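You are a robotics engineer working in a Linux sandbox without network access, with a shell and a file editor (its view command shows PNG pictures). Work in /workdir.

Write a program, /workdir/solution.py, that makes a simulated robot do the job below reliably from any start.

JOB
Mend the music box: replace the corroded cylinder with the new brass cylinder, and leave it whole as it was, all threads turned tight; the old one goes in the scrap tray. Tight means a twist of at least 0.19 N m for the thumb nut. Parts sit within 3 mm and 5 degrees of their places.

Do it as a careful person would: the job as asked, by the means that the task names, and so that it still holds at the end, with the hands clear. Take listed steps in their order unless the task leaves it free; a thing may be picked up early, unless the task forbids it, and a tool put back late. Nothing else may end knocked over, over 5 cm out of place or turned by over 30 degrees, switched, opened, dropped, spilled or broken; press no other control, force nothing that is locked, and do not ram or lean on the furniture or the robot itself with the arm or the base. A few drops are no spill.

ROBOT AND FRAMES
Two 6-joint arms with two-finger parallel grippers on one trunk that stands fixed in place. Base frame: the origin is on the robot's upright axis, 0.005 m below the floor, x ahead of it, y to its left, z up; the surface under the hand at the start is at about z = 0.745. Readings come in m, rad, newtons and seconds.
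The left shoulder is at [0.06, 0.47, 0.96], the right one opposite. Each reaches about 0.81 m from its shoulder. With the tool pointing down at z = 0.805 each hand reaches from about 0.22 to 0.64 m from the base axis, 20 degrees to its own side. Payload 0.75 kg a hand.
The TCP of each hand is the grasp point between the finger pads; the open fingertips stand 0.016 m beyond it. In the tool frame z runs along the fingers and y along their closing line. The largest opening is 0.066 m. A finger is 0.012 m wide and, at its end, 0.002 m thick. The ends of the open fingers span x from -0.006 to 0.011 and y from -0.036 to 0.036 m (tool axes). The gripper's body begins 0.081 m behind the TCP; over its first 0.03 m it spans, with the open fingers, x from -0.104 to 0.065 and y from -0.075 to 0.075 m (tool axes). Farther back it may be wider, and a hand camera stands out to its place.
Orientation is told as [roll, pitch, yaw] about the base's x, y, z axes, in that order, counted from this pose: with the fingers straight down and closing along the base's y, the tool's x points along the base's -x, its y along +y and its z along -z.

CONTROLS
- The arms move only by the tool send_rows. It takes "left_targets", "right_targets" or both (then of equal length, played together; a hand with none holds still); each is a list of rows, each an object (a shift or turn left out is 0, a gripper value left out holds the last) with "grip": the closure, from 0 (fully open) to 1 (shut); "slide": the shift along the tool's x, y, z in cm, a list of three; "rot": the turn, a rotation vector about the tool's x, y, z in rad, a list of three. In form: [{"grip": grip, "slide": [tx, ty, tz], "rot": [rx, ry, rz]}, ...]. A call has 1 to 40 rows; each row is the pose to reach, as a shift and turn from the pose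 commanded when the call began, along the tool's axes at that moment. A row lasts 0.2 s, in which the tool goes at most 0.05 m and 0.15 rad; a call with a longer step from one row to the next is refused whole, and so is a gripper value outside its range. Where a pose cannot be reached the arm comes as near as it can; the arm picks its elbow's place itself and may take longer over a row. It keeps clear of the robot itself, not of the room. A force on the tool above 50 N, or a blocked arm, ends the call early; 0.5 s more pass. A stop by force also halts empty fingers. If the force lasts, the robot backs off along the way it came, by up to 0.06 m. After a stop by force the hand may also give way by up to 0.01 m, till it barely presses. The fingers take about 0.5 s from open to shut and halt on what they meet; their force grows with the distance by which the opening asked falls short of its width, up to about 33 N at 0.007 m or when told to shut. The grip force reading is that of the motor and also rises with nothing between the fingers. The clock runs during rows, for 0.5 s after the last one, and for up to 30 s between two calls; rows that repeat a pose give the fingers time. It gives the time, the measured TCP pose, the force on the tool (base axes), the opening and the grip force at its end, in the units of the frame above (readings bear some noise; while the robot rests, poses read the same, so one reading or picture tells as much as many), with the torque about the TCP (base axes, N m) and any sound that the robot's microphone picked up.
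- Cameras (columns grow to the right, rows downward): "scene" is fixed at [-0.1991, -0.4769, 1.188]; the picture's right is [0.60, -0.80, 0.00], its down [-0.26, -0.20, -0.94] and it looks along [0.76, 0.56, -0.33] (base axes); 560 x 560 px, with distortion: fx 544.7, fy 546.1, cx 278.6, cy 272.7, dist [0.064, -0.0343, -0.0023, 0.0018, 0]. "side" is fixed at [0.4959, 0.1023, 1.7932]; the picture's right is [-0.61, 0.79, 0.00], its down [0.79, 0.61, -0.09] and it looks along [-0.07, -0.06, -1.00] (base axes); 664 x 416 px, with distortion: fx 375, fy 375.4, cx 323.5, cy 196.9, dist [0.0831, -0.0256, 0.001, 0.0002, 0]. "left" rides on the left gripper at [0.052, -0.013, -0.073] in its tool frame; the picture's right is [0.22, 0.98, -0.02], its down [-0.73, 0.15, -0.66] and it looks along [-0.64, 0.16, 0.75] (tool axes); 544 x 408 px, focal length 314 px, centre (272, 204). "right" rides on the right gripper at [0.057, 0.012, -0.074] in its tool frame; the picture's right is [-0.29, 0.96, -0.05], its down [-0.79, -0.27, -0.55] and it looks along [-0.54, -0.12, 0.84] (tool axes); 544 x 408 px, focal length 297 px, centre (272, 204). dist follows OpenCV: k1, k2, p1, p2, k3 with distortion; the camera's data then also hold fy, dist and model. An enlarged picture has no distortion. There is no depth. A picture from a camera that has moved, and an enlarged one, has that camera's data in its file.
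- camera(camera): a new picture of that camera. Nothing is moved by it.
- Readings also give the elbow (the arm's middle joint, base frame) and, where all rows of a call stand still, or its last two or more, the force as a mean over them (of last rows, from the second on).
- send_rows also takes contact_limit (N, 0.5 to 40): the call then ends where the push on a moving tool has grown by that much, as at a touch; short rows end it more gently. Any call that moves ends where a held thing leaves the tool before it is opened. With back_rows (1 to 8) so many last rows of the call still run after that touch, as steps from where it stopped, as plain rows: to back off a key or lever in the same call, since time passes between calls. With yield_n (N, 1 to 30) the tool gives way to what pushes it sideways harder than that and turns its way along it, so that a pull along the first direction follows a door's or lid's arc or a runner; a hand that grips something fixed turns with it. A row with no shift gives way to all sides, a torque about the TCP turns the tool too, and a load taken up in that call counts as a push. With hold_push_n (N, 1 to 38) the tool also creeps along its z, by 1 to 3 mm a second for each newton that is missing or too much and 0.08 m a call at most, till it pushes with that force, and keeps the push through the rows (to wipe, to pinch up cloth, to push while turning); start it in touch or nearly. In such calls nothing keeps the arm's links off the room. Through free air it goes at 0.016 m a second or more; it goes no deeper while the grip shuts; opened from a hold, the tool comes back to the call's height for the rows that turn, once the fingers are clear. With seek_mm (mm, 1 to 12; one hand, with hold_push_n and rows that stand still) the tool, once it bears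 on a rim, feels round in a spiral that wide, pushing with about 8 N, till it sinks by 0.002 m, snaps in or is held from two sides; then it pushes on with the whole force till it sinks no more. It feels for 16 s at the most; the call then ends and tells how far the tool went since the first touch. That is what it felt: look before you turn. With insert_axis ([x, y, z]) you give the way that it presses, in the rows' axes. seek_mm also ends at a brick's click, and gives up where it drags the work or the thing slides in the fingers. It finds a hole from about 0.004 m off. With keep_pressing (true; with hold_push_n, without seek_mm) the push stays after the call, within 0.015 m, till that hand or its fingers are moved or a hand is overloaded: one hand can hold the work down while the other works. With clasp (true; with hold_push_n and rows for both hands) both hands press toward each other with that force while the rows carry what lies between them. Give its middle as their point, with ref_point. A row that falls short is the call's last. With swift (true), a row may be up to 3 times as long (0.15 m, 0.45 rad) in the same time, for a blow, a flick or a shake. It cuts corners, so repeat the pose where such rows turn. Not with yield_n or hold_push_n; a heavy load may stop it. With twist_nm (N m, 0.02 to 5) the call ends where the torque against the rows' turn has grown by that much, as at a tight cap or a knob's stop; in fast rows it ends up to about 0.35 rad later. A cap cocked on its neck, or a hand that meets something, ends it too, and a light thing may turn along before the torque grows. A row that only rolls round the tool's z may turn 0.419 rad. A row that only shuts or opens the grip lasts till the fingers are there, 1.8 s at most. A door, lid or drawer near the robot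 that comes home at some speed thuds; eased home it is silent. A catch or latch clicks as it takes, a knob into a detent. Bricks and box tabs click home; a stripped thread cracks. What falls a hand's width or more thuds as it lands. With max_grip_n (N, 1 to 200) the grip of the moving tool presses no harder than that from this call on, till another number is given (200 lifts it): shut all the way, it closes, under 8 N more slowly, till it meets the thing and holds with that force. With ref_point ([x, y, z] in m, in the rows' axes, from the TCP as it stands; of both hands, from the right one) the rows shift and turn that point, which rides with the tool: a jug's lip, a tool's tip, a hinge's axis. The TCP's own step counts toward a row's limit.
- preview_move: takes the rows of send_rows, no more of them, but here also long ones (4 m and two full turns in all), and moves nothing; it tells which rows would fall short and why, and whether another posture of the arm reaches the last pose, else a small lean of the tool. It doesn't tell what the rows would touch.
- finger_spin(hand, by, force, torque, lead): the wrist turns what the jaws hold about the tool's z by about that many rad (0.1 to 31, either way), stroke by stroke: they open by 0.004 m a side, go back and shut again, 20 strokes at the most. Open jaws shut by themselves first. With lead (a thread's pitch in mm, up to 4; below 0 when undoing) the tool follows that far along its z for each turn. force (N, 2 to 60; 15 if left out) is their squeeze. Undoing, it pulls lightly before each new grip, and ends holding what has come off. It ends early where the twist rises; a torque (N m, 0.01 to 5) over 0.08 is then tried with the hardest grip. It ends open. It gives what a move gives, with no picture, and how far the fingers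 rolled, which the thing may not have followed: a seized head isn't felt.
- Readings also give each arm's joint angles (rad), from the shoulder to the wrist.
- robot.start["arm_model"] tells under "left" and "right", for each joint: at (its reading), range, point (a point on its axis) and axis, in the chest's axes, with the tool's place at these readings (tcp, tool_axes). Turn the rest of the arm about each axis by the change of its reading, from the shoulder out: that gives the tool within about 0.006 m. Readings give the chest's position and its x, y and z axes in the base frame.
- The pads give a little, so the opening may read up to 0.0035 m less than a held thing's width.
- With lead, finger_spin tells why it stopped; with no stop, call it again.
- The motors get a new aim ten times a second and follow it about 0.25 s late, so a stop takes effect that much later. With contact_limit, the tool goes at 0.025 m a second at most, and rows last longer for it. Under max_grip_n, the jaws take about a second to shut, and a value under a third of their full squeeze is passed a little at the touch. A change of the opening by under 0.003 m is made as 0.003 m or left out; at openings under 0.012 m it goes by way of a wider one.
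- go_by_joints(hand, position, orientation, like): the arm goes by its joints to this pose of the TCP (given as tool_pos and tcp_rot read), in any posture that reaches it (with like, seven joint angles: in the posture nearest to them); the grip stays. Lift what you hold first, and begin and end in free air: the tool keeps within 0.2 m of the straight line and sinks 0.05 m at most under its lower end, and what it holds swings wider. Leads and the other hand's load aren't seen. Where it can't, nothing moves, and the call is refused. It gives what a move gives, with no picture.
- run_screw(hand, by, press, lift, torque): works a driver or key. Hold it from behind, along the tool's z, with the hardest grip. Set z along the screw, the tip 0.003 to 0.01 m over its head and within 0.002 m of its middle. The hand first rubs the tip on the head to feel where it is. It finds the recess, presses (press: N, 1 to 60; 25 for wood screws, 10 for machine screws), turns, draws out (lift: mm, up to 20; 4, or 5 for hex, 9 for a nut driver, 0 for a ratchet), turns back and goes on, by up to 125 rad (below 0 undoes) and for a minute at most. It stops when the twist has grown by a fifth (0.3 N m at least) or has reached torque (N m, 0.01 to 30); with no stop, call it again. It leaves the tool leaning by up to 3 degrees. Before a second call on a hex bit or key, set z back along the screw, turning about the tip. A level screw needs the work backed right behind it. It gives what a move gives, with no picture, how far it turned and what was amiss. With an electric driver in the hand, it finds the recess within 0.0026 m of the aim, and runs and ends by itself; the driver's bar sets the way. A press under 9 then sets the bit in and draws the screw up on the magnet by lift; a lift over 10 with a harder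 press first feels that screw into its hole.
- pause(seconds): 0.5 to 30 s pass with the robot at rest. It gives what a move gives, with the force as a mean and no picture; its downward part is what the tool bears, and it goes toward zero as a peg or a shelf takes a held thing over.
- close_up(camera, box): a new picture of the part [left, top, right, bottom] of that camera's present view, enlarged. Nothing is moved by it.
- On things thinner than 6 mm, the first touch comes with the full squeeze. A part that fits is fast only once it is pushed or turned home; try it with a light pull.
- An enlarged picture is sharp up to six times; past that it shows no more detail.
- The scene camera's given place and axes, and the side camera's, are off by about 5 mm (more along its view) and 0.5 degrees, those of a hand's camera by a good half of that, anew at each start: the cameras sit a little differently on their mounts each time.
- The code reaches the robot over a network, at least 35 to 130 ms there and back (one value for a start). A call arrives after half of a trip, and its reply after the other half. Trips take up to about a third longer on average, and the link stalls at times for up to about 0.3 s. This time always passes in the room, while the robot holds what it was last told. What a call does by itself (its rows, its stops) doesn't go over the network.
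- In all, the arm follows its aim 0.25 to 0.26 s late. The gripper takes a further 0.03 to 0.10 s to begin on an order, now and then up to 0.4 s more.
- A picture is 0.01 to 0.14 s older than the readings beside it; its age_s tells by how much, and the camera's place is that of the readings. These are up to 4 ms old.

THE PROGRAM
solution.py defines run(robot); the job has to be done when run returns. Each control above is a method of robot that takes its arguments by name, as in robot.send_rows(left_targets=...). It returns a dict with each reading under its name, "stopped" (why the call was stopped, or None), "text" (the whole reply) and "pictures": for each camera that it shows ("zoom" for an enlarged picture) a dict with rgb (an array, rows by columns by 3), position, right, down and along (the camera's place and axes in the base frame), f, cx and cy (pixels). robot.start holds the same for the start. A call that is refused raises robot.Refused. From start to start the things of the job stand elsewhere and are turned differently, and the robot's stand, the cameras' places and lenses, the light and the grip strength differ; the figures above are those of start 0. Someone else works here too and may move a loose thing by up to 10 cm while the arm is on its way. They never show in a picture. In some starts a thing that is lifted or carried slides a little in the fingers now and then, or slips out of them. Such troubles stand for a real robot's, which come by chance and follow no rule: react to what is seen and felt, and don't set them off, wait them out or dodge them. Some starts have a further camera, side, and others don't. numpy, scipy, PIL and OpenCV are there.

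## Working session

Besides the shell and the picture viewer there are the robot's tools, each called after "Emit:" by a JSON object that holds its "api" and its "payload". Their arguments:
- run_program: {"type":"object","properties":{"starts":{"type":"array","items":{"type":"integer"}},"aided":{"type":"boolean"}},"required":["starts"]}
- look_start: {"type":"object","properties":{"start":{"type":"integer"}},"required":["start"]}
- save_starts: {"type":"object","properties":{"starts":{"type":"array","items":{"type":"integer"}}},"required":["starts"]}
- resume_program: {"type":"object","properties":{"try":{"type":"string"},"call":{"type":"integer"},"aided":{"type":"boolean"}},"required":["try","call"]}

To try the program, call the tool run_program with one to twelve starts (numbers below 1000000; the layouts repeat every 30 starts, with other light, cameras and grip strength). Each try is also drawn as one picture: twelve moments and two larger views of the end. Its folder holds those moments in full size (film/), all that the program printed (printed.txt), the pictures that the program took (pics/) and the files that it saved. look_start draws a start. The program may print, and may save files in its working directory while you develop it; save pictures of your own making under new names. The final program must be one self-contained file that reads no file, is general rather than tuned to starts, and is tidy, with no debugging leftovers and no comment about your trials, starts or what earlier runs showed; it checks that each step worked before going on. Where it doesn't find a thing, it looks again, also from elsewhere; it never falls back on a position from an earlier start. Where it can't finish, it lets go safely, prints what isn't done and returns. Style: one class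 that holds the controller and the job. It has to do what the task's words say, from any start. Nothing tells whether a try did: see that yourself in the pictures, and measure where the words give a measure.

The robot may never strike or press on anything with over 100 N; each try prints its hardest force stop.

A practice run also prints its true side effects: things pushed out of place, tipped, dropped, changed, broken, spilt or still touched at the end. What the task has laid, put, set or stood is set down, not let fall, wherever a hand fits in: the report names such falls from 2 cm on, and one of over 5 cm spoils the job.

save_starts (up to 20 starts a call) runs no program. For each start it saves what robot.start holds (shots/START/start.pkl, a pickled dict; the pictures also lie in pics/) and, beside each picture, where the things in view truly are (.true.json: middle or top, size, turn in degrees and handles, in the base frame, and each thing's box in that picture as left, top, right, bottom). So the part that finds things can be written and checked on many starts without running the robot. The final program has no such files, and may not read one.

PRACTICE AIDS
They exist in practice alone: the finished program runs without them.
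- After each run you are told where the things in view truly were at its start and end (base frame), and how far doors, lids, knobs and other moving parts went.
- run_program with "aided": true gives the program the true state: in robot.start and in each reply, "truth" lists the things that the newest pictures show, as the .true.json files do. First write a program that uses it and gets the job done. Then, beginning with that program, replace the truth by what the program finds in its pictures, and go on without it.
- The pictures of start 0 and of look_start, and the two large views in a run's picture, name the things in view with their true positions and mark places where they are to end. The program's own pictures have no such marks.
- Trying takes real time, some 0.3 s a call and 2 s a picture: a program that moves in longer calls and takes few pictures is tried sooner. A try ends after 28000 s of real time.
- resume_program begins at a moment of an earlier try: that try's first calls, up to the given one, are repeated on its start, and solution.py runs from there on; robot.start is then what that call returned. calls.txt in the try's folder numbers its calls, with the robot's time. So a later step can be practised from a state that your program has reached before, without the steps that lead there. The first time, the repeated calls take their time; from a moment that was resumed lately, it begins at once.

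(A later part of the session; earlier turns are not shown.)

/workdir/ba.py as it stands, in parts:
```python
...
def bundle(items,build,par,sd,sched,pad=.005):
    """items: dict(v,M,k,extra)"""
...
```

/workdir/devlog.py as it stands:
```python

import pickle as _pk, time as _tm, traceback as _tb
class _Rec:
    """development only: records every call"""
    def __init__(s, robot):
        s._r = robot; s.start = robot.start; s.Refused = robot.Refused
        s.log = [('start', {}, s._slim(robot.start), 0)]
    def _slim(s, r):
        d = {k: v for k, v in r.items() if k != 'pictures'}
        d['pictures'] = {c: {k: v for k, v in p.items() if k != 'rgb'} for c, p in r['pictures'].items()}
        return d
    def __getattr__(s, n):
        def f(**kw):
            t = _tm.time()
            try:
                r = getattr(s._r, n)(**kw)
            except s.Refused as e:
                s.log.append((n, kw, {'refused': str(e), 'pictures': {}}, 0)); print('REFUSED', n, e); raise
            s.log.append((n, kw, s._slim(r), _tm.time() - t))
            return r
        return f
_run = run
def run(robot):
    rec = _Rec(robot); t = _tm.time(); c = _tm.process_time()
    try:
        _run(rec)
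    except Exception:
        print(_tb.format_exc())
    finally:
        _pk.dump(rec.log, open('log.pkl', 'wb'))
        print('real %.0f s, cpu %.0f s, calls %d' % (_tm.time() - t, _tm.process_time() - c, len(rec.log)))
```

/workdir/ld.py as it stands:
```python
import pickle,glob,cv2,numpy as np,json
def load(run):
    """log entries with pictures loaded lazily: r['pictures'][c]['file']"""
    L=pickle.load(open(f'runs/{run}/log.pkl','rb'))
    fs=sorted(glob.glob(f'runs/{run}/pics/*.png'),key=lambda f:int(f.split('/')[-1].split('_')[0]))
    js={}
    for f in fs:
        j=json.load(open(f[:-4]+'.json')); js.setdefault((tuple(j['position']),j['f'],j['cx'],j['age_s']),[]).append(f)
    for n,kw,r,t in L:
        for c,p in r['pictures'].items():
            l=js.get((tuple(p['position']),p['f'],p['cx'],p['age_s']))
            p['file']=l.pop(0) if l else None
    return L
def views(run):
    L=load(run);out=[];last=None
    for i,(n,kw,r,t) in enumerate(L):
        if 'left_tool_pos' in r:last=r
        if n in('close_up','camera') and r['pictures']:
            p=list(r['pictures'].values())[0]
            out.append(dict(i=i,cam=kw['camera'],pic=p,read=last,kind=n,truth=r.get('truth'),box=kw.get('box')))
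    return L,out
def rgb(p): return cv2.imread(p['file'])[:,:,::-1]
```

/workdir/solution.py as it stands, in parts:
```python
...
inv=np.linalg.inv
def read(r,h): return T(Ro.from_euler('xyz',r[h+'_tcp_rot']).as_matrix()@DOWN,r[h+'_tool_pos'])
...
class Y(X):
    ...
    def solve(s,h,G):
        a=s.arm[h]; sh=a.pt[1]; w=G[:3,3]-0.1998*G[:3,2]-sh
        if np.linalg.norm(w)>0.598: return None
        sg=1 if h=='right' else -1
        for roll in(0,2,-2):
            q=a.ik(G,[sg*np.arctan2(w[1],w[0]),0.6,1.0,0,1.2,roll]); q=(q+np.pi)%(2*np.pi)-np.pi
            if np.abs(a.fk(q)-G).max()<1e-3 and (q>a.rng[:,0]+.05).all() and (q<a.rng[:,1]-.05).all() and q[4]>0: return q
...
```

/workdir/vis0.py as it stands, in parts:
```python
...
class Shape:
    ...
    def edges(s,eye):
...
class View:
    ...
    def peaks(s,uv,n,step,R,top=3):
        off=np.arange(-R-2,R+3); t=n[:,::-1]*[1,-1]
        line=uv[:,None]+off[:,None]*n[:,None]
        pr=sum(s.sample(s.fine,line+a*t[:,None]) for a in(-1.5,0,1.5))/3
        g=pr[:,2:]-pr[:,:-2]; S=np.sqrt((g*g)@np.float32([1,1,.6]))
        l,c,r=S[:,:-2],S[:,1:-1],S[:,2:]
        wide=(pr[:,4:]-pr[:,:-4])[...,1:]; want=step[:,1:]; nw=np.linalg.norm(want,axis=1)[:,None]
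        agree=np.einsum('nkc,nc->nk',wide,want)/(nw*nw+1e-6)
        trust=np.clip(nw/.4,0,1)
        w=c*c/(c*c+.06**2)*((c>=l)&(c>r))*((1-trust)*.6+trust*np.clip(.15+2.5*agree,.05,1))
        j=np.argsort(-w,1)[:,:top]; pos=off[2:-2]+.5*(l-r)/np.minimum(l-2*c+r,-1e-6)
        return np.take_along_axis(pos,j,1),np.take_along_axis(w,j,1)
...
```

```bash
cd /workdir; mkdir -p src
cat > src/a_geom.py <<'E'
"""Mend the music box: swap its corroded cylinder for the brass one.

The hand cameras do the measuring.  Each is first calibrated on its own fingers.  Solid
models of the things are then laid over the pictures, by colour to find them and by their
edges to place them, and every sight of the box refines a model of the arms' own errors.
"""
from types import SimpleNamespace

import cv2
import numpy as np
from numpy.linalg import inv, norm
from scipy.spatial import ConvexHull
from scipy.spatial.transform import Rotation

X, Y, Z = np.eye(3)
MM = 0.001


# ---------------------------------------------------------------- poses and kinematics

def turn(vector):
    return cv2.Rodrigues(np.asarray(vector, float))[0]


def rotvec(rotation):
    return Rotation.from_matrix(rotation).as_rotvec()


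def pose(rotation=np.eye(3), place=(0, 0, 0)):
    matrix = np.eye(4)
    matrix[:3, :3], matrix[:3, 3] = rotation, place
    return matrix


def shift(vector):
    return pose(place=vector)


def swing(vector, pivot):
    """The turn by a rotation vector about a point."""
    rotation = turn(vector)
    return pose(rotation, pivot - rotation @ pivot)


def apply(matrix, points):
    return np.asarray(points) @ matrix[:3, :3].T + matrix[:3, 3]


def gap(start, end):
    """Shift and rotation vector that lead from one pose to another, in their common axes."""
    return np.r_[end[:3, 3] - start[:3, 3], rotvec(end[:3, :3] @ start[:3, :3].T)]


def moved(start, step):
    return pose(turn(step[3:]) @ start[:3, :3], start[:3, 3] + step[:3])


def heading(vector):
    return np.arctan2(vector[1], vector[0])


def wrap(angle, period=2 * np.pi):
    return (angle + period / 2) % period - period / 2


def forward(arm, angles):
    """Tool pose and Jacobian at these joint angles."""
    chain, axes, points = np.eye(4), [], []
    for axis, point, angle in zip(arm.axes, arm.points, angles - arm.zero):
        axes.append(chain[:3, :3] @ axis)
        points.append(apply(chain, point))
        chain = chain @ swing(axis * angle, point)
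    tool = chain @ arm.tool
    return tool, np.c_[np.cross(axes, tool[:3, 3] - points), axes].T


def inverse(arm, goal):
    """Joint angles for a tool pose, with the elbow up and the wrist not flipped."""
    wrist = goal[:3, 3] - arm.hand_length * goal[:3, 2]
    waist = arm.zero[0] + arm.axes[0, 2] * wrap(heading(wrist - arm.shoulder)
                                                - heading(arm.points[4] - arm.shoulder))
    angles = np.array([waist, 0.5, 1.2, 0, 0, 0])
    for _ in range(20):
        tool, jacobian = forward(arm, angles)
        back = -arm.hand_length * tool[:3, 2]
        error = wrist - tool[:3, 3] - back
        if norm(error) < 1e-5:
            break
        slope = jacobian[:3, :3] + np.cross(jacobian[3:, :3].T, back).T
        angles[:3] += np.clip(np.linalg.solve(slope, error), -0.5, 0.5)
        angles[2] = max(angles[2], 0.1)
    along, (roll_axis, pitch_axis) = goal[:3, 2], jacobian[3:, 3:5].T
    bend = np.cross(pitch_axis, tool[:3, 2])
    angles[3] = np.arctan2(along @ np.cross(roll_axis, bend), along @ bend)
    angles[4] = np.arccos(np.clip(along @ tool[:3, 2], -1, 1))
    tool, jacobian = forward(arm, angles)
    angles[5] = gap(tool, goal)[3:] @ jacobian[3:, 5]
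    return angles


def joint_errors(arm, angles, flaws):
    """How far the joints stand from their readings: six offsets and three sags under weight."""
    tool, jacobian = forward(arm, angles)
    levers = jacobian[2] + np.cross(jacobian[3:].T, -arm.hand_length / 2 * tool[:3, 2])[:, 2]
    return flaws[:6] - levers * [0, flaws[6], flaws[7], flaws[8], flaws[8], 0]


# ---------------------------------------------------------------- the things, in mm at nominal size

TABLE, WALNUT, BRASS, STEEL, VERDIGRIS, BLACK, BEECH, GREY = range(8)
COLOURS = [(93, 76, 58), (75, 52, 34), (108, 82, 28), (101, 99, 92),
           (80, 109, 81), (42, 41, 38), (120, 90, 56), (72, 70, 66)]


def block(x0, x1, y0, y1, z0, z1, material):
    """A solid is its middle, its half sizes, a flag for each round axis, and its material."""
    low, high = np.array([x0, y0, z0]), np.array([x1, y1, z1])
    return [*(low + high) / 2, *abs(high - low) / 2, 0, 0, 0, material]


def drum(x, y, radius, z0, z1, material):
    return [x, y, (z0 + z1) / 2, radius, radius, (z1 - z0) / 2, 1, 1, 0, material]


def cylinder(material):
    return [[0, 0, 0, half, radius, radius, 0, 1, 1, material]
            for half, radius in ((60, 15), (64, 6), (78, 3))]


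def sized(solids, scale, place=(0, 0, 0)):
    """The solids in metres, at this scale, with their origin at a place given in nominal mm."""
    solids = np.array(solids, float)
    solids[:, :3] += place
    solids[:, :6] *= scale * MM
    return solids


SIDES = (-1, 1)
BOX = [block(-119.5, 119.5, -69, 69, 0, 5, WALNUT), block(-115, 115, -64.6, 64.6, 5, 38.5, WALNUT),
       block(-105.4, 105.4, -56.4, 56.4, 38.5, 43.6, BRASS),
       block(-36.2, 36.2, -52.3, -36.3, 43.6, 58, BRASS), block(-36.2, 36.2, -52.3, -15.4, 58, 59.5, STEEL),
       drum(-86, -37.1, 15.9, 43.6, 55.2, BRASS), drum(-86, -37.1, 4.9, 55.2, 59.8, BRASS),
       drum(88, -38, 11.7, 47, 50.5, BRASS), drum(88, -38, 2, 50.5, 57.6, STEEL),
       *(drum(x, -43.9, 2.8, 59.5, 59.8, BLACK) for x in (-26, 0, 26)),
       *(block(s * 65.3, s * 76.8, y0, y1, 43.6, top, BRASS) for s in SIDES
         for y0, y1, top in ((-13, -3.7, 70.8), (-3.7, 3.7, 64), (3.7, 43, 70.8))),
       *(drum(s * 71, 27, 2.5, 70.8, 89.8, STEEL) for s in SIDES)]
BRIDGE = [block(-82, 82, 35.2, 48, 0, 3.6, STEEL), block(-19.3, 19.3, 37, 45.9, 3.6, 19, BLACK),
          *(block(s * 65.3, s * 82, -10.8, 35.2, 0, 3.6, STEEL) for s in SIDES)]
NUT = [drum(0, 0, 6.8, 0, 8, BRASS), drum(0, 0, 12.7, 8, 20, BRASS), drum(0, 0, 2.9, 19, 20.1, WALNUT)]
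HOLDER = [block(-90, 90, -40, 40, 0, 10, BEECH),
          *(block(s * 65.5, s * 76.5, y0, y1, 10, top, BEECH) for s in SIDES
            for y0, y1, top in ((-15.5, -3.8, 39), (-3.8, 3.8, 31), (3.8, 15.5, 39)))]
CYLINDER_SEAT, BRIDGE_SEAT, HOLDER_SEAT = (0, 0, 67), (0, 0, 70.8), (0, 0, 34)
NUT_SEATS = [(s * 71, 27, 74.8) for s in SIDES]

# One finger in the tool's axes, with the jaws shut: its straight edges and two convex pieces.
FINGER_EDGES = MM * np.array([
    [(8.6, 1.6, 15.5), (18.7, 24.8, -36)], [(8.6, -0.1, 15.5), (-1.35, -0.1, 15.6)],
    [(-1.35, -0.1, 15.6), (-19.5, 5.0, -36)], [(8.6, -0.1, 15.5), (18.4, 5.4, -36)],
    [(2.35, 1.7, -2.1), (9.6, 5.8, -40)], [(2.35, 1.7, -2.1), (-11.15, 5.4, -40)]])
KNUCKLE = [(19.1, 26, -38), (18.8, 5.6, -38), (-20.3, 26, -38), (-20.3, 5.2, -38)]
FINGER_HULLS = [ConvexHull(MM * np.array(KNUCKLE + rest)).equations for rest in (
    [(8.6, 0, 15.5), (-1.4, 0, 15.5), (8.6, 1.6, 15.5), (-1.4, 1.6, 15.5)],
    [(33, 6, -48), (33, 32, -48), (33, 8, -66), (33, 35, -66), (-30, 8, -70), (-30, 35, -70)])]
E
cat > src/b_vision.py <<'E'


def spaced(length):
    """Evenly spread shares from -1 to 1, about every 2.5 mm of this length."""
    count = max(1, round(length / (2.5 * MM)))
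    return (2 * np.arange(count)[:, None] + 1) / count - 1


def edge_points(solids, eye):
    """Points and tangents on the solids' edges and on their outlines as seen from the eye."""
    points, tangents = [], []
    for middle, half, curved in zip(solids[:, :3], solids[:, 3:6], solids[:, 6:9]):
        for index in np.flatnonzero(curved == 0):
            axis, u, v = np.roll(np.eye(3), -index, 0)
            lines = (u + v, u - v, v - u, -u - v)
            if curved.any():
                angle = np.pi * spaced(2 * np.pi * (half @ u + 2 * MM))
                for side in SIDES:
                    points.append(middle + half * (side * axis + np.cos(angle) * u + np.sin(angle) * v))
                    tangents.append(np.cos(angle) * v - np.sin(angle) * u)
                out = (eye - middle) / half * curved
                lines = [(out + side * np.sqrt(out @ out - 1) * np.cross(axis, out)) / (out @ out)
                         for side in SIDES if out @ out > 1]
            share = spaced(2 * half[index])
            for line in lines:
                points.append(middle + half * (line + share * axis))
                tangents.append(axis + 0 * share)
    return np.concatenate(points), np.concatenate(tangents)


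def cast(solids, eye, rays, grow=0.0):
    """For each ray: how many of its lengths away it meets a solid, which material, which face."""
    half, curved = np.maximum(solids[:, 3:6] + grow, 1e-5), solids[:, 6:9]
    origin, way = (eye - solids[:, :3]) / half, rays[:, None] / half + 1e-12
    a = (way * way * curved).sum(2) + 1e-18
    b = (way * (origin * curved)).sum(2)
    square = b * b - a * ((origin * origin * curved).sum(1) - 1)
    root = np.sqrt(np.maximum(square, 0))
    entries = np.dstack([(-np.sign(way) - origin) / way, (-b - root) / a])
    near = entries.max(2)
    far = np.minimum(((np.sign(way) - origin) / way).min(2), (root - b) / a)
    near[(square < 0) | (near > far) | (near < 0)] = np.inf
    first = np.arange(len(rays)), near.argmin(1)
    met = np.isfinite(near[first])
    return (near[first], np.where(met, solids[first[1], 9], TABLE).astype(int),
            np.where(met, entries[first].argmax(1), -1))


# ---------------------------------------------------------------- pictures

def tones(rgb):
    """Log brightness, red against green and yellow against blue: their steps ignore the light."""
    mix = np.float32([[1 / 3, 1, 0.5], [1 / 3, -1, 0.5], [1 / 3, 0, -1]])
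    return np.log(np.asarray(rgb, np.float32) + 10) @ mix


TONES = tones(COLOURS)


def camera_pose(picture):
    axes = np.array([picture["right"], picture["down"], picture["along"]]).T
    return pose(Rotation.from_matrix(axes).as_matrix(), picture["position"])


def make_view(picture, mount, opening):
    """A hand camera's picture.  Its blockers are (solids, pose) pairs that may hide what is sought."""
    image = tones(cv2.GaussianBlur(np.asarray(picture["rgb"], np.float32), (0, 0), 0.8))
    return SimpleNamespace(image=image, size=np.array(image.shape[1::-1]), focal=picture["f"],
                           centre=np.array([picture["cx"], picture["cy"]]) - 0.5,
                           mount=mount, opening=opening, blockers=[])


def project(view, points):
    return points[..., :2] / np.maximum(points[..., 2:], 1e-3) * view.focal + view.centre


def rays_at(view, pixels):
    return np.concatenate([(pixels - view.centre) / view.focal, np.ones_like(pixels[..., :1])], -1)


def sample(image, pixels):
    return cv2.remap(image, pixels.astype(np.float32), None, cv2.INTER_LINEAR,
                     borderMode=cv2.BORDER_REPLICATE)


def in_sight(view, points, margin=0.7 * MM):
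    """Which points (camera axes) are in the picture and hidden by neither finger nor blocker."""
    pixels = project(view, points)
    seen = (points[:, 2] > 0.01) & (pixels > 3).all(1) & (pixels < view.size - 4).all(1)
    for side in SIDES:
        eye = view.mount[:3, 3] * [1, side, 1] - Y * view.opening / 2
        rays = points @ view.mount[:3, :3].T * [1, side, 1]
        for hull in FINGER_HULLS:
            slope = rays @ hull[:, :3].T + 1e-15
            at = (margin - hull[:, 3] - hull[:, :3] @ eye) / slope
            seen &= np.where(slope < 0, at, 0).max(1, initial=0) > np.where(slope > 0, at, 1).min(1, initial=1)
    for solids, place in view.blockers:
        seen &= cast(solids, inv(place)[:3, 3], points @ place[:3, :3], margin)[0] > 1
    return seen


def across(view, place, points, tangents):
    """Pixels of edge points, the edges' normals there, and how many pixels each stands for."""
    pixels = project(view, apply(place, points))
    along = project(view, apply(place, points + 2.5 * MM * tangents)) - pixels
    length = norm(along, axis=1) + 1e-9
    return pixels, along[:, ::-1] * [1, -1] / length[:, None], length


def visible_edges(view, place, solids):
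    """Edge points that the view shows: points, normals, expected steps in tone, weights."""
    eye = inv(place)[:3, 3]
    points, tangents = edge_points(solids, eye)
    seen = np.flatnonzero(in_sight(view, apply(place, points)))
    seen = seen[cast(solids, eye, points[seen] - eye, -0.05 * MM)[0] > 0.999]
    pixels, normals, length = across(view, place, points[seen], tangents[seen])
    depth, material, face = zip(*(cast(solids, eye, rays_at(view, pixels + 0.7 * side * normals) @ place[:3, :3])
                                  for side in SIDES))
    jump = abs(np.minimum(depth[0], 9) - np.minimum(depth[1], 9)) > 4 * MM
    weight = np.max([1.0 * (material[0] != material[1]), 0.7 * jump, 0.25 * (face[0] != face[1])], 0)
    keep = weight > 0
    return (points[seen][keep], normals[keep], (TONES[material[1]] - TONES[material[0]])[keep],
            (weight * np.minimum(length / 4, 1))[keep])


def finger_edges(view, place, lines):
    """The same for the fingers' own edges."""
    ways = lines[:, 1] - lines[:, 0]
    shares = np.linspace(0.12, 0.9, 14)[:, None, None]
    points = (lines[:, 0] + shares * ways).reshape(-1, 3) + Y * view.opening / 2
    tangents = np.tile(ways, (len(shares), 1))
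    points, tangents = np.r_[points, points * [1, -1, 1]], np.r_[tangents, tangents * [1, -1, 1]]
    pixels, normals, _ = across(view, place, points, tangents)
    keep = ((pixels > 5) & (pixels < view.size - 5)).all(1)
    return points[keep], normals[keep], 0 * points[keep], np.ones(keep.sum())


def edge_candidates(view, pixels, normals, steps, radius):
    """The three likeliest edges along each normal: their offsets and how much to believe them."""
    offsets = np.arange(-radius - 2, radius + 3)
    line = pixels[:, None] + offsets[:, None] * normals[:, None]
    aside = normals[:, None, ::-1] * [1, -1]
    profile = sum(sample(view.image, line + by * aside) for by in (-1.5, 0, 1.5)) / 3
    slope = np.sqrt((profile[:, 2:] - profile[:, :-2]) ** 2 @ [1, 1, 0.6])
    before, here, after = slope[:, :-2], slope[:, 1:-1], slope[:, 2:]
    expected = norm(steps[:, 1:], axis=1, keepdims=True)
    found = np.einsum("nkc,nc->nk", (profile[:, 4:] - profile[:, :-4])[..., 1:], steps[:, 1:])
    trust = np.minimum(expected / 0.4, 1)
    hue = 0.6 * (1 - trust) + trust * np.clip(0.15 + 2.5 * found / (expected ** 2 + 1e-6), 0.05, 1)
    belief = here ** 2 / (here ** 2 + 0.06 ** 2) * ((here >= before) & (here > after)) * hue
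    peaks = offsets[2:-2] + (before - after) / 2 / np.minimum(before - 2 * here + after, -1e-6)
    best = np.argsort(-belief, 1)[:, :3]
    return np.take_along_axis(peaks, best, 1), np.take_along_axis(belief, best, 1)


def align(views, model, guess, doubt, radii=(12, 7, 5, 4), edges=visible_edges):
    """Lay a model's edges on those of pictures from one camera place.

    doubt is how far the guess may be off: three shifts and three turns in the model's axes.
    Gives the model's pose in the camera's axes and the share of its edges that were met.
    """
    place, stiffness = guess, np.diag(10 / np.square(doubt))
    for radius in radii:
        found = []
        for view in views:
            points, normals, steps, weights = edges(view, place, model)
            if len(points):
                spots = apply(place, points)
                found.append((points, normals, weights, spots[:, :2] / spots[:, 2:], 0 * weights + view.focal,
                              *edge_candidates(view, project(view, spots), normals, steps, radius)))
        if sum(len(each[0]) for each in found) < 15:
            return guess, 0.0
        points, normals, weights, start, focal, offsets, beliefs = map(np.concatenate, zip(*found))
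        for blur in np.geomspace(radius / 2, radius / 5, 4):
            spots = apply(place, points)
            flat = spots[:, :2] / spots[:, 2:]
            errors = offsets - (focal * ((flat - start) * normals).sum(1))[:, None]
            shares = beliefs * np.exp(-0.5 * np.minimum((errors / blur) ** 2, 50))
            total = shares.sum(1)
            met, error = weights * total / (total + 0.25), (shares * errors).sum(1) / (total + 1e-30)
            slope = np.c_[normals, -(normals * flat).sum(1)] * (focal / spots[:, 2])[:, None] @ place[:3, :3]
            slope = np.c_[slope, np.cross(points, slope)] / blur
            strayed = gap(np.eye(4), inv(guess) @ place)
            step = np.linalg.solve(slope.T * met @ slope + stiffness,
                                   slope.T @ (met * error / blur) - stiffness @ strayed)
            place = place @ pose(turn(step[3:]), step[:3])
    return place, met.sum() / weights.sum()


def calibrate_mount(views, mount):
    """The camera's true place on the hand, from pictures of the fingers at several openings."""
    place, score = inv(mount), 0
    grid = MM * np.stack(np.meshgrid(range(-11, 12), range(-11, 12), range(-20, 21, 2)), -1).reshape(-1, 3)
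    for view in views:
        soft = cv2.GaussianBlur(view.image, (0, 0), 2)
        points, normals, _, _ = finger_edges(view, place, FINGER_EDGES)
        pixels = project(view, apply(place, points) + grid[:, None])
        step = norm(sample(soft, pixels + 2 * normals) - sample(soft, pixels - 2 * normals), axis=2)
        score = score + (step / (step + 0.15)).mean(1)
    place, quality = align(views, FINGER_EDGES, shift(grid[score.argmax()]) @ place,
                           [0.02] * 3 + [0.005] * 3, (7, 5, 3, 3), finger_edges)
    return inv(place), quality


def colour_map(view, blur=2):
    """The softened tones, with a fourth layer that is 0 where fingers or blockers cover them."""
    grid = np.stack(np.meshgrid(*(np.arange(0, count, 4) + 1.5 for count in view.size)), -1)
    clear = in_sight(view, rays_at(view, grid.reshape(-1, 2)), 1.5 * MM).reshape(grid.shape[:2])
    return np.dstack([cv2.GaussianBlur(view.image, (0, 0), blur),
                      cv2.resize(clear.astype(np.float32), tuple(view.size))])


def colour_patch(solids, place, count=400, margin=0.015):
    """Points spread over a thing and the ground round it as the camera sees them, and their tones."""
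    eye = inv(place)[:3, 3]
    low, high = (solids[:, :3] - solids[:, 3:6]).min(0), (solids[:, :3] + solids[:, 3:6]).max(0)
    spread = (np.arange(count)[:, None] * [0.8191725, 0.6710436, 0.5497005] + 0.5) % 1
    rays = (low + high) / 2 + (spread - 0.5) * ((high - low) * [1, 1, 0.6] + 2 * margin) - eye
    depth, material, _ = cast(solids, eye, rays)
    return eye + rays * np.where(np.isfinite(depth), depth, 1)[:, None], TONES[material]


def likeness(view, colours, patch, places):
    """How well the picture's colours agree with a patch at each of many poses: 1 at best."""
    points, expected = patch
    spots = np.float32(points) @ np.float32(places[:, :3, :3]).transpose(0, 2, 1) + np.float32(places[:, None, :3, 3])
    seen = sample(colours, project(view, spots))
    clear, gain = seen[..., 3], np.float32([0.25, 1.3, 1])
    a, b, count = seen[..., :3] * gain * seen[..., 3:], expected * gain, clear.sum(1) + 1e-3
    sum_a, sum_b = a.sum(1), clear @ b
    shared = np.einsum("knc,nc->k", a, b) - (sum_a * sum_b).sum(1) / count
    spread = (np.einsum("knc,knc->k", a, seen[..., :3] * gain) + clear @ (b * b).sum(1)
              - (sum_a ** 2 + sum_b ** 2).sum(1) / count)
    return 2 * shared / (spread + 0.2 * b.var(0).sum() * len(b))


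def drift(view, colours, solids, place, doubt):
    """Let a pose wander to where the colours agree best."""
    chance, doubt = np.random.default_rng(0), np.array(doubt, float)
    for round_ in range(8):
        if round_ % 3 == 0:
            patch = colour_patch(solids, place)
        steps = chance.normal(size=(300, 6)) * doubt
        steps[0] = 0
        trials = np.tile(np.eye(4), (len(steps), 1, 1))
        trials[:, :3, :3], trials[:, :3, 3] = Rotation.from_rotvec(steps[:, 3:]).as_matrix(), steps[:, :3]
        scores = likeness(view, colours, patch, place @ trials)
        step = steps[np.argsort(-scores)[:5]].mean(0)
        place = place @ pose(turn(step[3:]), step[:3])
        doubt *= [0.65] * 3 + [0.75] * 3
    return place, scores.max()
E
cat > src/c_ctrl.py <<'E'


# ---------------------------------------------------------------- the robot at work

FULL_OPENING = 0.066
REACH = 0.595                      # shoulder to wrist, with the elbow still a little bent
POINTING_DOWN = np.diag([-1.0, 1, -1])
JOINTS = [0, 1, 3, 4, 5, 6]

# The estimate: for each arm nine flaws and the tool's play, then the box's x, y, z, yaw and scale.
ARM_DOUBT = [0.012, 0.02, 0.03, 0.03, 0.04, 0.03, 0.03, 0.05, 0.05] + [0.6 * MM] * 3
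BOX_STATE, SCALE = slice(24, 28), 28


class Trouble(Exception):
    """A step did not work."""


class MusicBoxRepair:
    def __init__(self, robot):
        self.robot = robot
        self.readings = robot.start
        self.left, self.right = self.arms = [self.make_arm("left", 1, 0), self.make_arm("right", -1, 12)]
        self.estimate = np.r_[np.zeros(28), 1.0]
        self.covariance = np.diag(np.square(ARM_DOUBT * 2 + [0.1, 0.1, 0.02, 1, 0.05]))
        self.old = self.make_part("corroded cylinder", cylinder(VERDIGRIS), CYLINDER_SEAT)
        self.new = self.make_part("brass cylinder", cylinder(BRASS), CYLINDER_SEAT, seated=False)
        self.bridge = self.make_part("bridge", BRIDGE, BRIDGE_SEAT)
        self.nuts = [self.make_part("thumb nut", NUT, seat) for seat in NUT_SEATS]
        self.parts = [self.old, self.new, self.bridge, *self.nuts]

    def make_arm(self, name, side, first):
        start = self.robot.start
        model = start["arm_model"][name]
        chest = pose(np.array(start["chest axes"]).T, start["chest position"])
        points, axes = apply(chest, model["point"])[JOINTS], np.array(model["axis"])[JOINTS] @ chest[:3, :3].T
        tool = chest @ pose(Rotation.from_matrix(np.array(model["tool_axes"]).T).as_matrix(), model["tcp"])
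        arm = SimpleNamespace(name=name, side=side, points=points, axes=axes / norm(axes, axis=1)[:, None],
                              zero=np.array(model["at"])[JOINTS], limits=np.array(model["range"])[JOINTS],
                              tool=tool, shoulder=points[1], hand_length=norm(tool[:3, 3] - points[4]),
                              flaws=slice(first, first + 9), play=slice(first + 9, first + 12), load=None)
        arm.command = self.read_pose(arm)
        arm.mount = inv(arm.command) @ camera_pose(start["pictures"][name])
        return arm

    @staticmethod
    def make_part(name, model, seat, seated=True):
        """A part's pose is in the base frame, or in the tool's while it is an arm's load."""
        return SimpleNamespace(name=name, model=model, seat=seat, seated=seated, pose=None)

    # ------------------------------------------------------------ what is known

    @property
    def scale(self):
        return self.estimate[SCALE]

    @property
    def table(self):
        return self.estimate[BOX_STATE][2]

    def box_pose(self, estimate=None):
        *place, yaw = (self.estimate if estimate is None else estimate)[BOX_STATE]
        return pose(turn(Z * yaw), place)

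    def seat_pose(self, part):
        return self.box_pose() @ shift(np.array(part.seat) * self.scale * MM)

    def box_solids(self, without=None):
        return np.concatenate([sized(BOX, self.scale)] + [sized(part.model, self.scale, part.seat)
                                                          for part in self.parts if part.seated and part is not without])

    def reading(self, arm, name):
        return np.array(self.readings[f"{arm.name}_{name}"])

    def read_pose(self, arm):
        rotation = Rotation.from_euler("xyz", self.reading(arm, "tcp_rot")).as_matrix()
        return pose(rotation @ POINTING_DOWN, self.reading(arm, "tool_pos"))

    def tool_pose(self, arm, estimate=None):
        """Where the tool truly is."""
        estimate = self.estimate if estimate is None else estimate
        angles = self.reading(arm, "joint angles")[JOINTS]
        bent = forward(arm, angles + joint_errors(arm, angles, estimate[arm.flaws]))[0]
        return shift(estimate[arm.play]) @ bent @ inv(forward(arm, angles)[0]) @ self.read_pose(arm)

    def motor_angles(self, arm, goal):
        """What the joints read when the tool truly is at the goal."""
        angles = inverse(arm, shift(-self.estimate[arm.play]) @ goal)
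        return angles - joint_errors(arm, angles, self.estimate[arm.flaws])

    def motor_pose(self, arm, goal):
        return forward(arm, self.motor_angles(arm, goal))[0]

    @staticmethod
    def stretch(arm, goal):
        return norm(goal[:3, 3] - arm.hand_length * goal[:3, 2] - arm.shoulder)

    def can_reach(self, arm, goal, reach=REACH):
        if not 0.2 < self.stretch(arm, goal) < reach:
            return False
        angles = inverse(arm, goal)
        return angles[4] > 0.25 and ((angles > arm.limits[:, 0] + 0.15) & (angles < arm.limits[:, 1] - 0.15)).all()

    @staticmethod
    def leaning(arm, place, lean=0.0, spin=0.0):
        """The tool at a place, leaning away from its shoulder, then spun about the vertical."""
        return pose(turn(Z * (heading(place - arm.shoulder) + spin)) @ turn(-Y * lean) @ POINTING_DOWN, place)

    # ------------------------------------------------------------ moving

    def send(self, arm, commands, opening=None, **options):
        """Play commanded poses, one a row."""
        for first in range(0, len(commands), 20):
            rows = []
            for command in commands[first:first + 20]:
                step = gap(np.eye(4), inv(arm.command) @ command)
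                rows.append({"slide": (100 * step[:3]).tolist(), "rot": step[3:].tolist()})
                if opening is not None:
                    rows[-1]["grip"] = float(np.clip(1 - opening / FULL_OPENING, 0, 1))
            self.readings = self.robot.send_rows(**{f"{arm.name}_targets": rows}, **options)
            arm.command = command
            if self.readings["stopped"] or "out of reach" in self.readings["text"]:
                arm.command = self.read_pose(arm)
                print('STOP', self.readings["text"])
                return False
        return True

    def glide(self, arm, command, pace=0.02, rows=3, **options):
        """Command a straight move, at most pace metres a row."""
        step = gap(arm.command, command)
        count = int(max(rows, np.ceil(norm(step[:3]) / pace), np.ceil(norm(step[3:]) / 0.14)))
        return self.send(arm, [moved(arm.command, step * (row + 1) / count) for row in range(count)], **options)

    def travel(self, arm, goal, **options):
        """Go to a true pose on a straight line, turning the way that the joints allow."""
        start, end = inverse(arm, arm.command), self.motor_angles(arm, goal)
        way = forward(arm, end)[0][:3, 3] - arm.command[:3, 3]
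        count = 3
        while True:
            shares = np.linspace(0, 1, count + 1)
            shares = shares - np.sin(2 * np.pi * shares) / 10
            path = [arm.command] + [pose(forward(arm, start + share * (end - start))[0][:3, :3],
                                         arm.command[:3, 3] + share * way) for share in shares[1:]]
            steps = np.array([gap(a, b) for a, b in zip(path, path[1:])])
            haste = max(norm(steps[:, :3], axis=1).max() / 0.04, norm(steps[:, 3:], axis=1).max() / 0.145)
            if haste <= 1:
                return self.send(arm, path[1:], **options)
            count = int(np.ceil(count * haste))

    def grip(self, arm, opening, **options):
        self.send(arm, [arm.command], opening, **options)
        return float(self.reading(arm, "gripper_width"))

    def trimmed(self, arm, goal):
        """The command that takes out the tool's level offset from a goal.

        The wrist has far less friction than the big joints, so it makes the last millimetres.
        """
        error = gap(self.tool_pose(arm), goal)
        lever = arm.hand_length * arm.command[:3, 2]
        command = swing(Z * error[5], arm.command[:3, 3]) @ arm.command
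        return swing(np.cross(Z, error[:3]) / lever[2], command[:3, 3] - lever) @ command

    def settle(self, arm, goal, tolerance=0.25 * MM):
        for _ in range(6):
            error = gap(self.tool_pose(arm), goal)
            print('   settle', (error[:3] / MM).round(2), np.degrees(error[3:]).round(2))
            if norm(error[:2]) < tolerance and abs(error[5]) < tolerance / 0.07:
                break
            self.glide(arm, self.trimmed(arm, goal), rows=2)

    def lower(self, arm, goal, stride=0.01, press=None):
        """Sink straight to a goal.  With press, stop once the tool is held up by that distance."""
        held_up = 0.0
        for _ in range(40):
            height = self.tool_pose(arm)[2, 3]
            drop = min(height - goal[2, 3], stride)
            if drop < 0.5 * MM:
                return False
            self.glide(arm, shift(-Z * drop) @ self.trimmed(arm, goal))
            held_up = max(0.0, held_up + drop - (height - self.tool_pose(arm)[2, 3]))
            error = gap(self.tool_pose(arm), goal)
            print('   lower', (error[:3] / MM).round(2), np.degrees(error[3:]).round(2), round(held_up / MM, 1), self.reading(arm, 'contact_force'))
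            if press and held_up > press:
                break
        return True

    def park(self, arm):
        self.travel(arm, self.leaning(arm, arm.shoulder + [0.27, 0.05 * arm.side, 0.1]))

    # ------------------------------------------------------------ looking

    def look(self, arm, box=None):
        if box is None:
            picture = self.robot.camera(camera=arm.name)["pictures"][arm.name]
        else:
            picture = self.robot.close_up(camera=arm.name, box=box)["pictures"]["zoom"]
        return make_view(picture, arm.mount, float(self.reading(arm, "gripper_width")))

    def to_camera(self, arm, estimate=None):
        return inv(self.tool_pose(arm, estimate) @ arm.mount)

    def calibrate_camera(self, arm):
        views = []
        for opening in (0.018, 0.04, FULL_OPENING):
            self.grip(arm, opening)
            views.append(self.look(arm))
        arm.mount, quality = calibrate_mount(views, arm.mount)
        print('mount', arm.name, arm.mount[:3, 3], quality)

    def forget(self, states, doubt):
        self.covariance[states, :] = self.covariance[:, states] = 0
        self.covariance[states, states] = np.diag(np.square(doubt))

    def learn(self, arm, seen, near):
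        """Kalman update from a sight of the box; near is the point of it that the view pins best."""
        def surprise(estimate):
            expected = self.to_camera(arm, estimate) @ self.box_pose(estimate)
            growth = estimate[SCALE] / self.scale
            return np.r_[apply(seen, near) * growth - apply(expected, near * growth),
                         rotvec(expected[:3, :3].T @ seen[:3, :3])]

        self.estimate[arm.play] = 0
        self.forget(arm.play, ARM_DOUBT[9:])
        error = surprise(self.estimate)
        slope = np.array([error - surprise(self.estimate + nudge) for nudge in 1e-5 * np.eye(29)]).T / 1e-5
        noise = np.diag(np.square([0.002 * norm(apply(seen, near))] * 3 + [0.008, 0.006, 0.003]))
        spread = slope @ self.covariance @ slope.T + noise
        gain = self.covariance @ slope.T @ inv(spread)
        self.estimate = self.estimate + gain @ error
        self.covariance = self.covariance - gain @ spread @ gain.T
        print('   learn', arm.name, (error[:3] / MM).round(1), np.degrees(error[3:]).round(2), 'chi %.1f' % np.sqrt(error @ inv(spread) @ error), self.estimate[24:].round(4))

    def see_box(self, arm, view, wide=False):
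        solids, guess = self.box_solids(), self.to_camera(arm) @ self.box_pose()
        if wide:
            guess, _ = drift(view, colour_map(view), solids, guess, [0.015] * 3 + [0.06] * 3)
        seen, quality = align([view], solids, guess, [0.02] * 3 + [0.1 if wide else 0.02] * 3)
        points, _, _, weights = visible_edges(view, seen, solids)
        print('   box q %.2f n %d' % (quality, weights.sum()))
        if quality > 0.5 and weights.sum() > 60:
            self.learn(arm, seen, np.average(points, 0, weights))

    def see_part(self, arm, view, part, doubt):
        frame = inv(arm.mount) if arm.load is part else self.to_camera(arm)
        seen, quality = align([view], sized(part.model, self.scale), frame @ part.pose, doubt)
        d = gap(part.pose, inv(frame) @ seen)
        print('   part', part.name, 'q %.2f' % quality, (d[:3] / MM).round(2), np.degrees(d[3:]).round(2))
        part.pose = inv(frame) @ seen
E
cat > e3.py <<'E'

np.set_printoptions(precision=4,suppress=True,linewidth=200)
def run(robot):
    j=MusicBoxRepair(robot)
    tr=lambda n:[(t['centre'],t['yaw'],t['tilt']) for t in j.readings['truth'] if t['name']==n]
    b=[t for t in robot.start['truth'] if t['name']=='music box'][0]
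    j.estimate[BOX_STATE]=[*b['centre'][:2],b['foot_top_z'][0],np.radians(b['yaw'])];print(j.estimate[24:],b['size'][0]/.24)
    j.park(j.left);a=j.right
    nut=min(j.nuts,key=lambda n:norm(j.seat_pose(n)[:3,3]-a.shoulder))
    p=j.seat_pose(nut)[:3,3]
    j.travel(a,j.leaning(a,p+[-.05,-.02,.15],.1));j.calibrate_camera(a);j.see_box(a,j.look(a),True)
    for d,l,s in(([-.05,0,.08],.1,-.6),([-.02,-.02,.08],.2,.7)):
        j.travel(a,j.leaning(a,p+d,l,s));j.see_box(a,j.look(a),True)
    def goal(): return j.leaning(a,nut.pose[:3,3]+Z*(.008*j.scale+.0135))
    nut.pose=j.seat_pose(nut)
    j.travel(a,shift(Z*.04)@goal(),opening=.045)
    for hgt in(.022,0):
        j.lower(a,shift(Z*hgt)@goal());j.settle(a,goal())
        v=j.look(a);j.see_box(a,v);nut.pose=j.seat_pose(nut);j.see_part(a,v,nut,[.005]*3+[.001]*3)
    j.settle(a,goal())
    print(j.grip(a,0),j.readings['text']);j.look(a,[136,102,408,306]);print(tr('thumb nut'),tr('music box'))
    j.grip(a,.036)
    for i in range(8):
        j.readings=robot.finger_spin(hand='right',by=-6.28,lead=-1.5,force=30);a.command=j.read_pose(a)
        print('\n'.join(l for l in j.readings['text'].split('\n') if not l.startswith(('left','chest'))));print(tr('thumb nut'),tr('music box'))
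        j.look(a)
        if j.reading(a,'gripper_width')<.028:break
    j.glide(a,shift(Z*.03)@a.command);j.look(a);j.look(a,[136,50,408,254]);print(tr('thumb nut'),tr('music box'))
    sc=robot.start['pictures']['scene'];q=apply(inv(camera_pose(sc)),p+Z*.02);u=q[:2]/q[2]*sc['f']+[sc['cx'],sc['cy']]
    robot.close_up(camera='scene',box=[int(x) for x in(*(u-40),*(u+40))])
E
cat src/[abc]_*.py e3.py devlog.py > solution.py; python3 - <<'E'
import pickle,numpy as np,time
exec(open('/workdir/solution.py').read())
class R: start=pickle.load(open('/workdir/shots/0/start.pkl','rb'))
j=MusicBoxRepair(R)
rng=np.random.default_rng(0)
for a in j.arms:
    t=time.time();e=0
    for i in range(100):
        q=rng.uniform([-.5,-.5,.4,-2,.2,-3],[1.5,1,2.3,2,2,3]);e=max(e,abs(inverse(a,forward(a,q)[0])-q).max())
    print(e,(time.time()-t)/100)
E
```

```text
0.005996300637619079 0.0012738490104675293
3.2161389542919814 0.0011434054374694824
```

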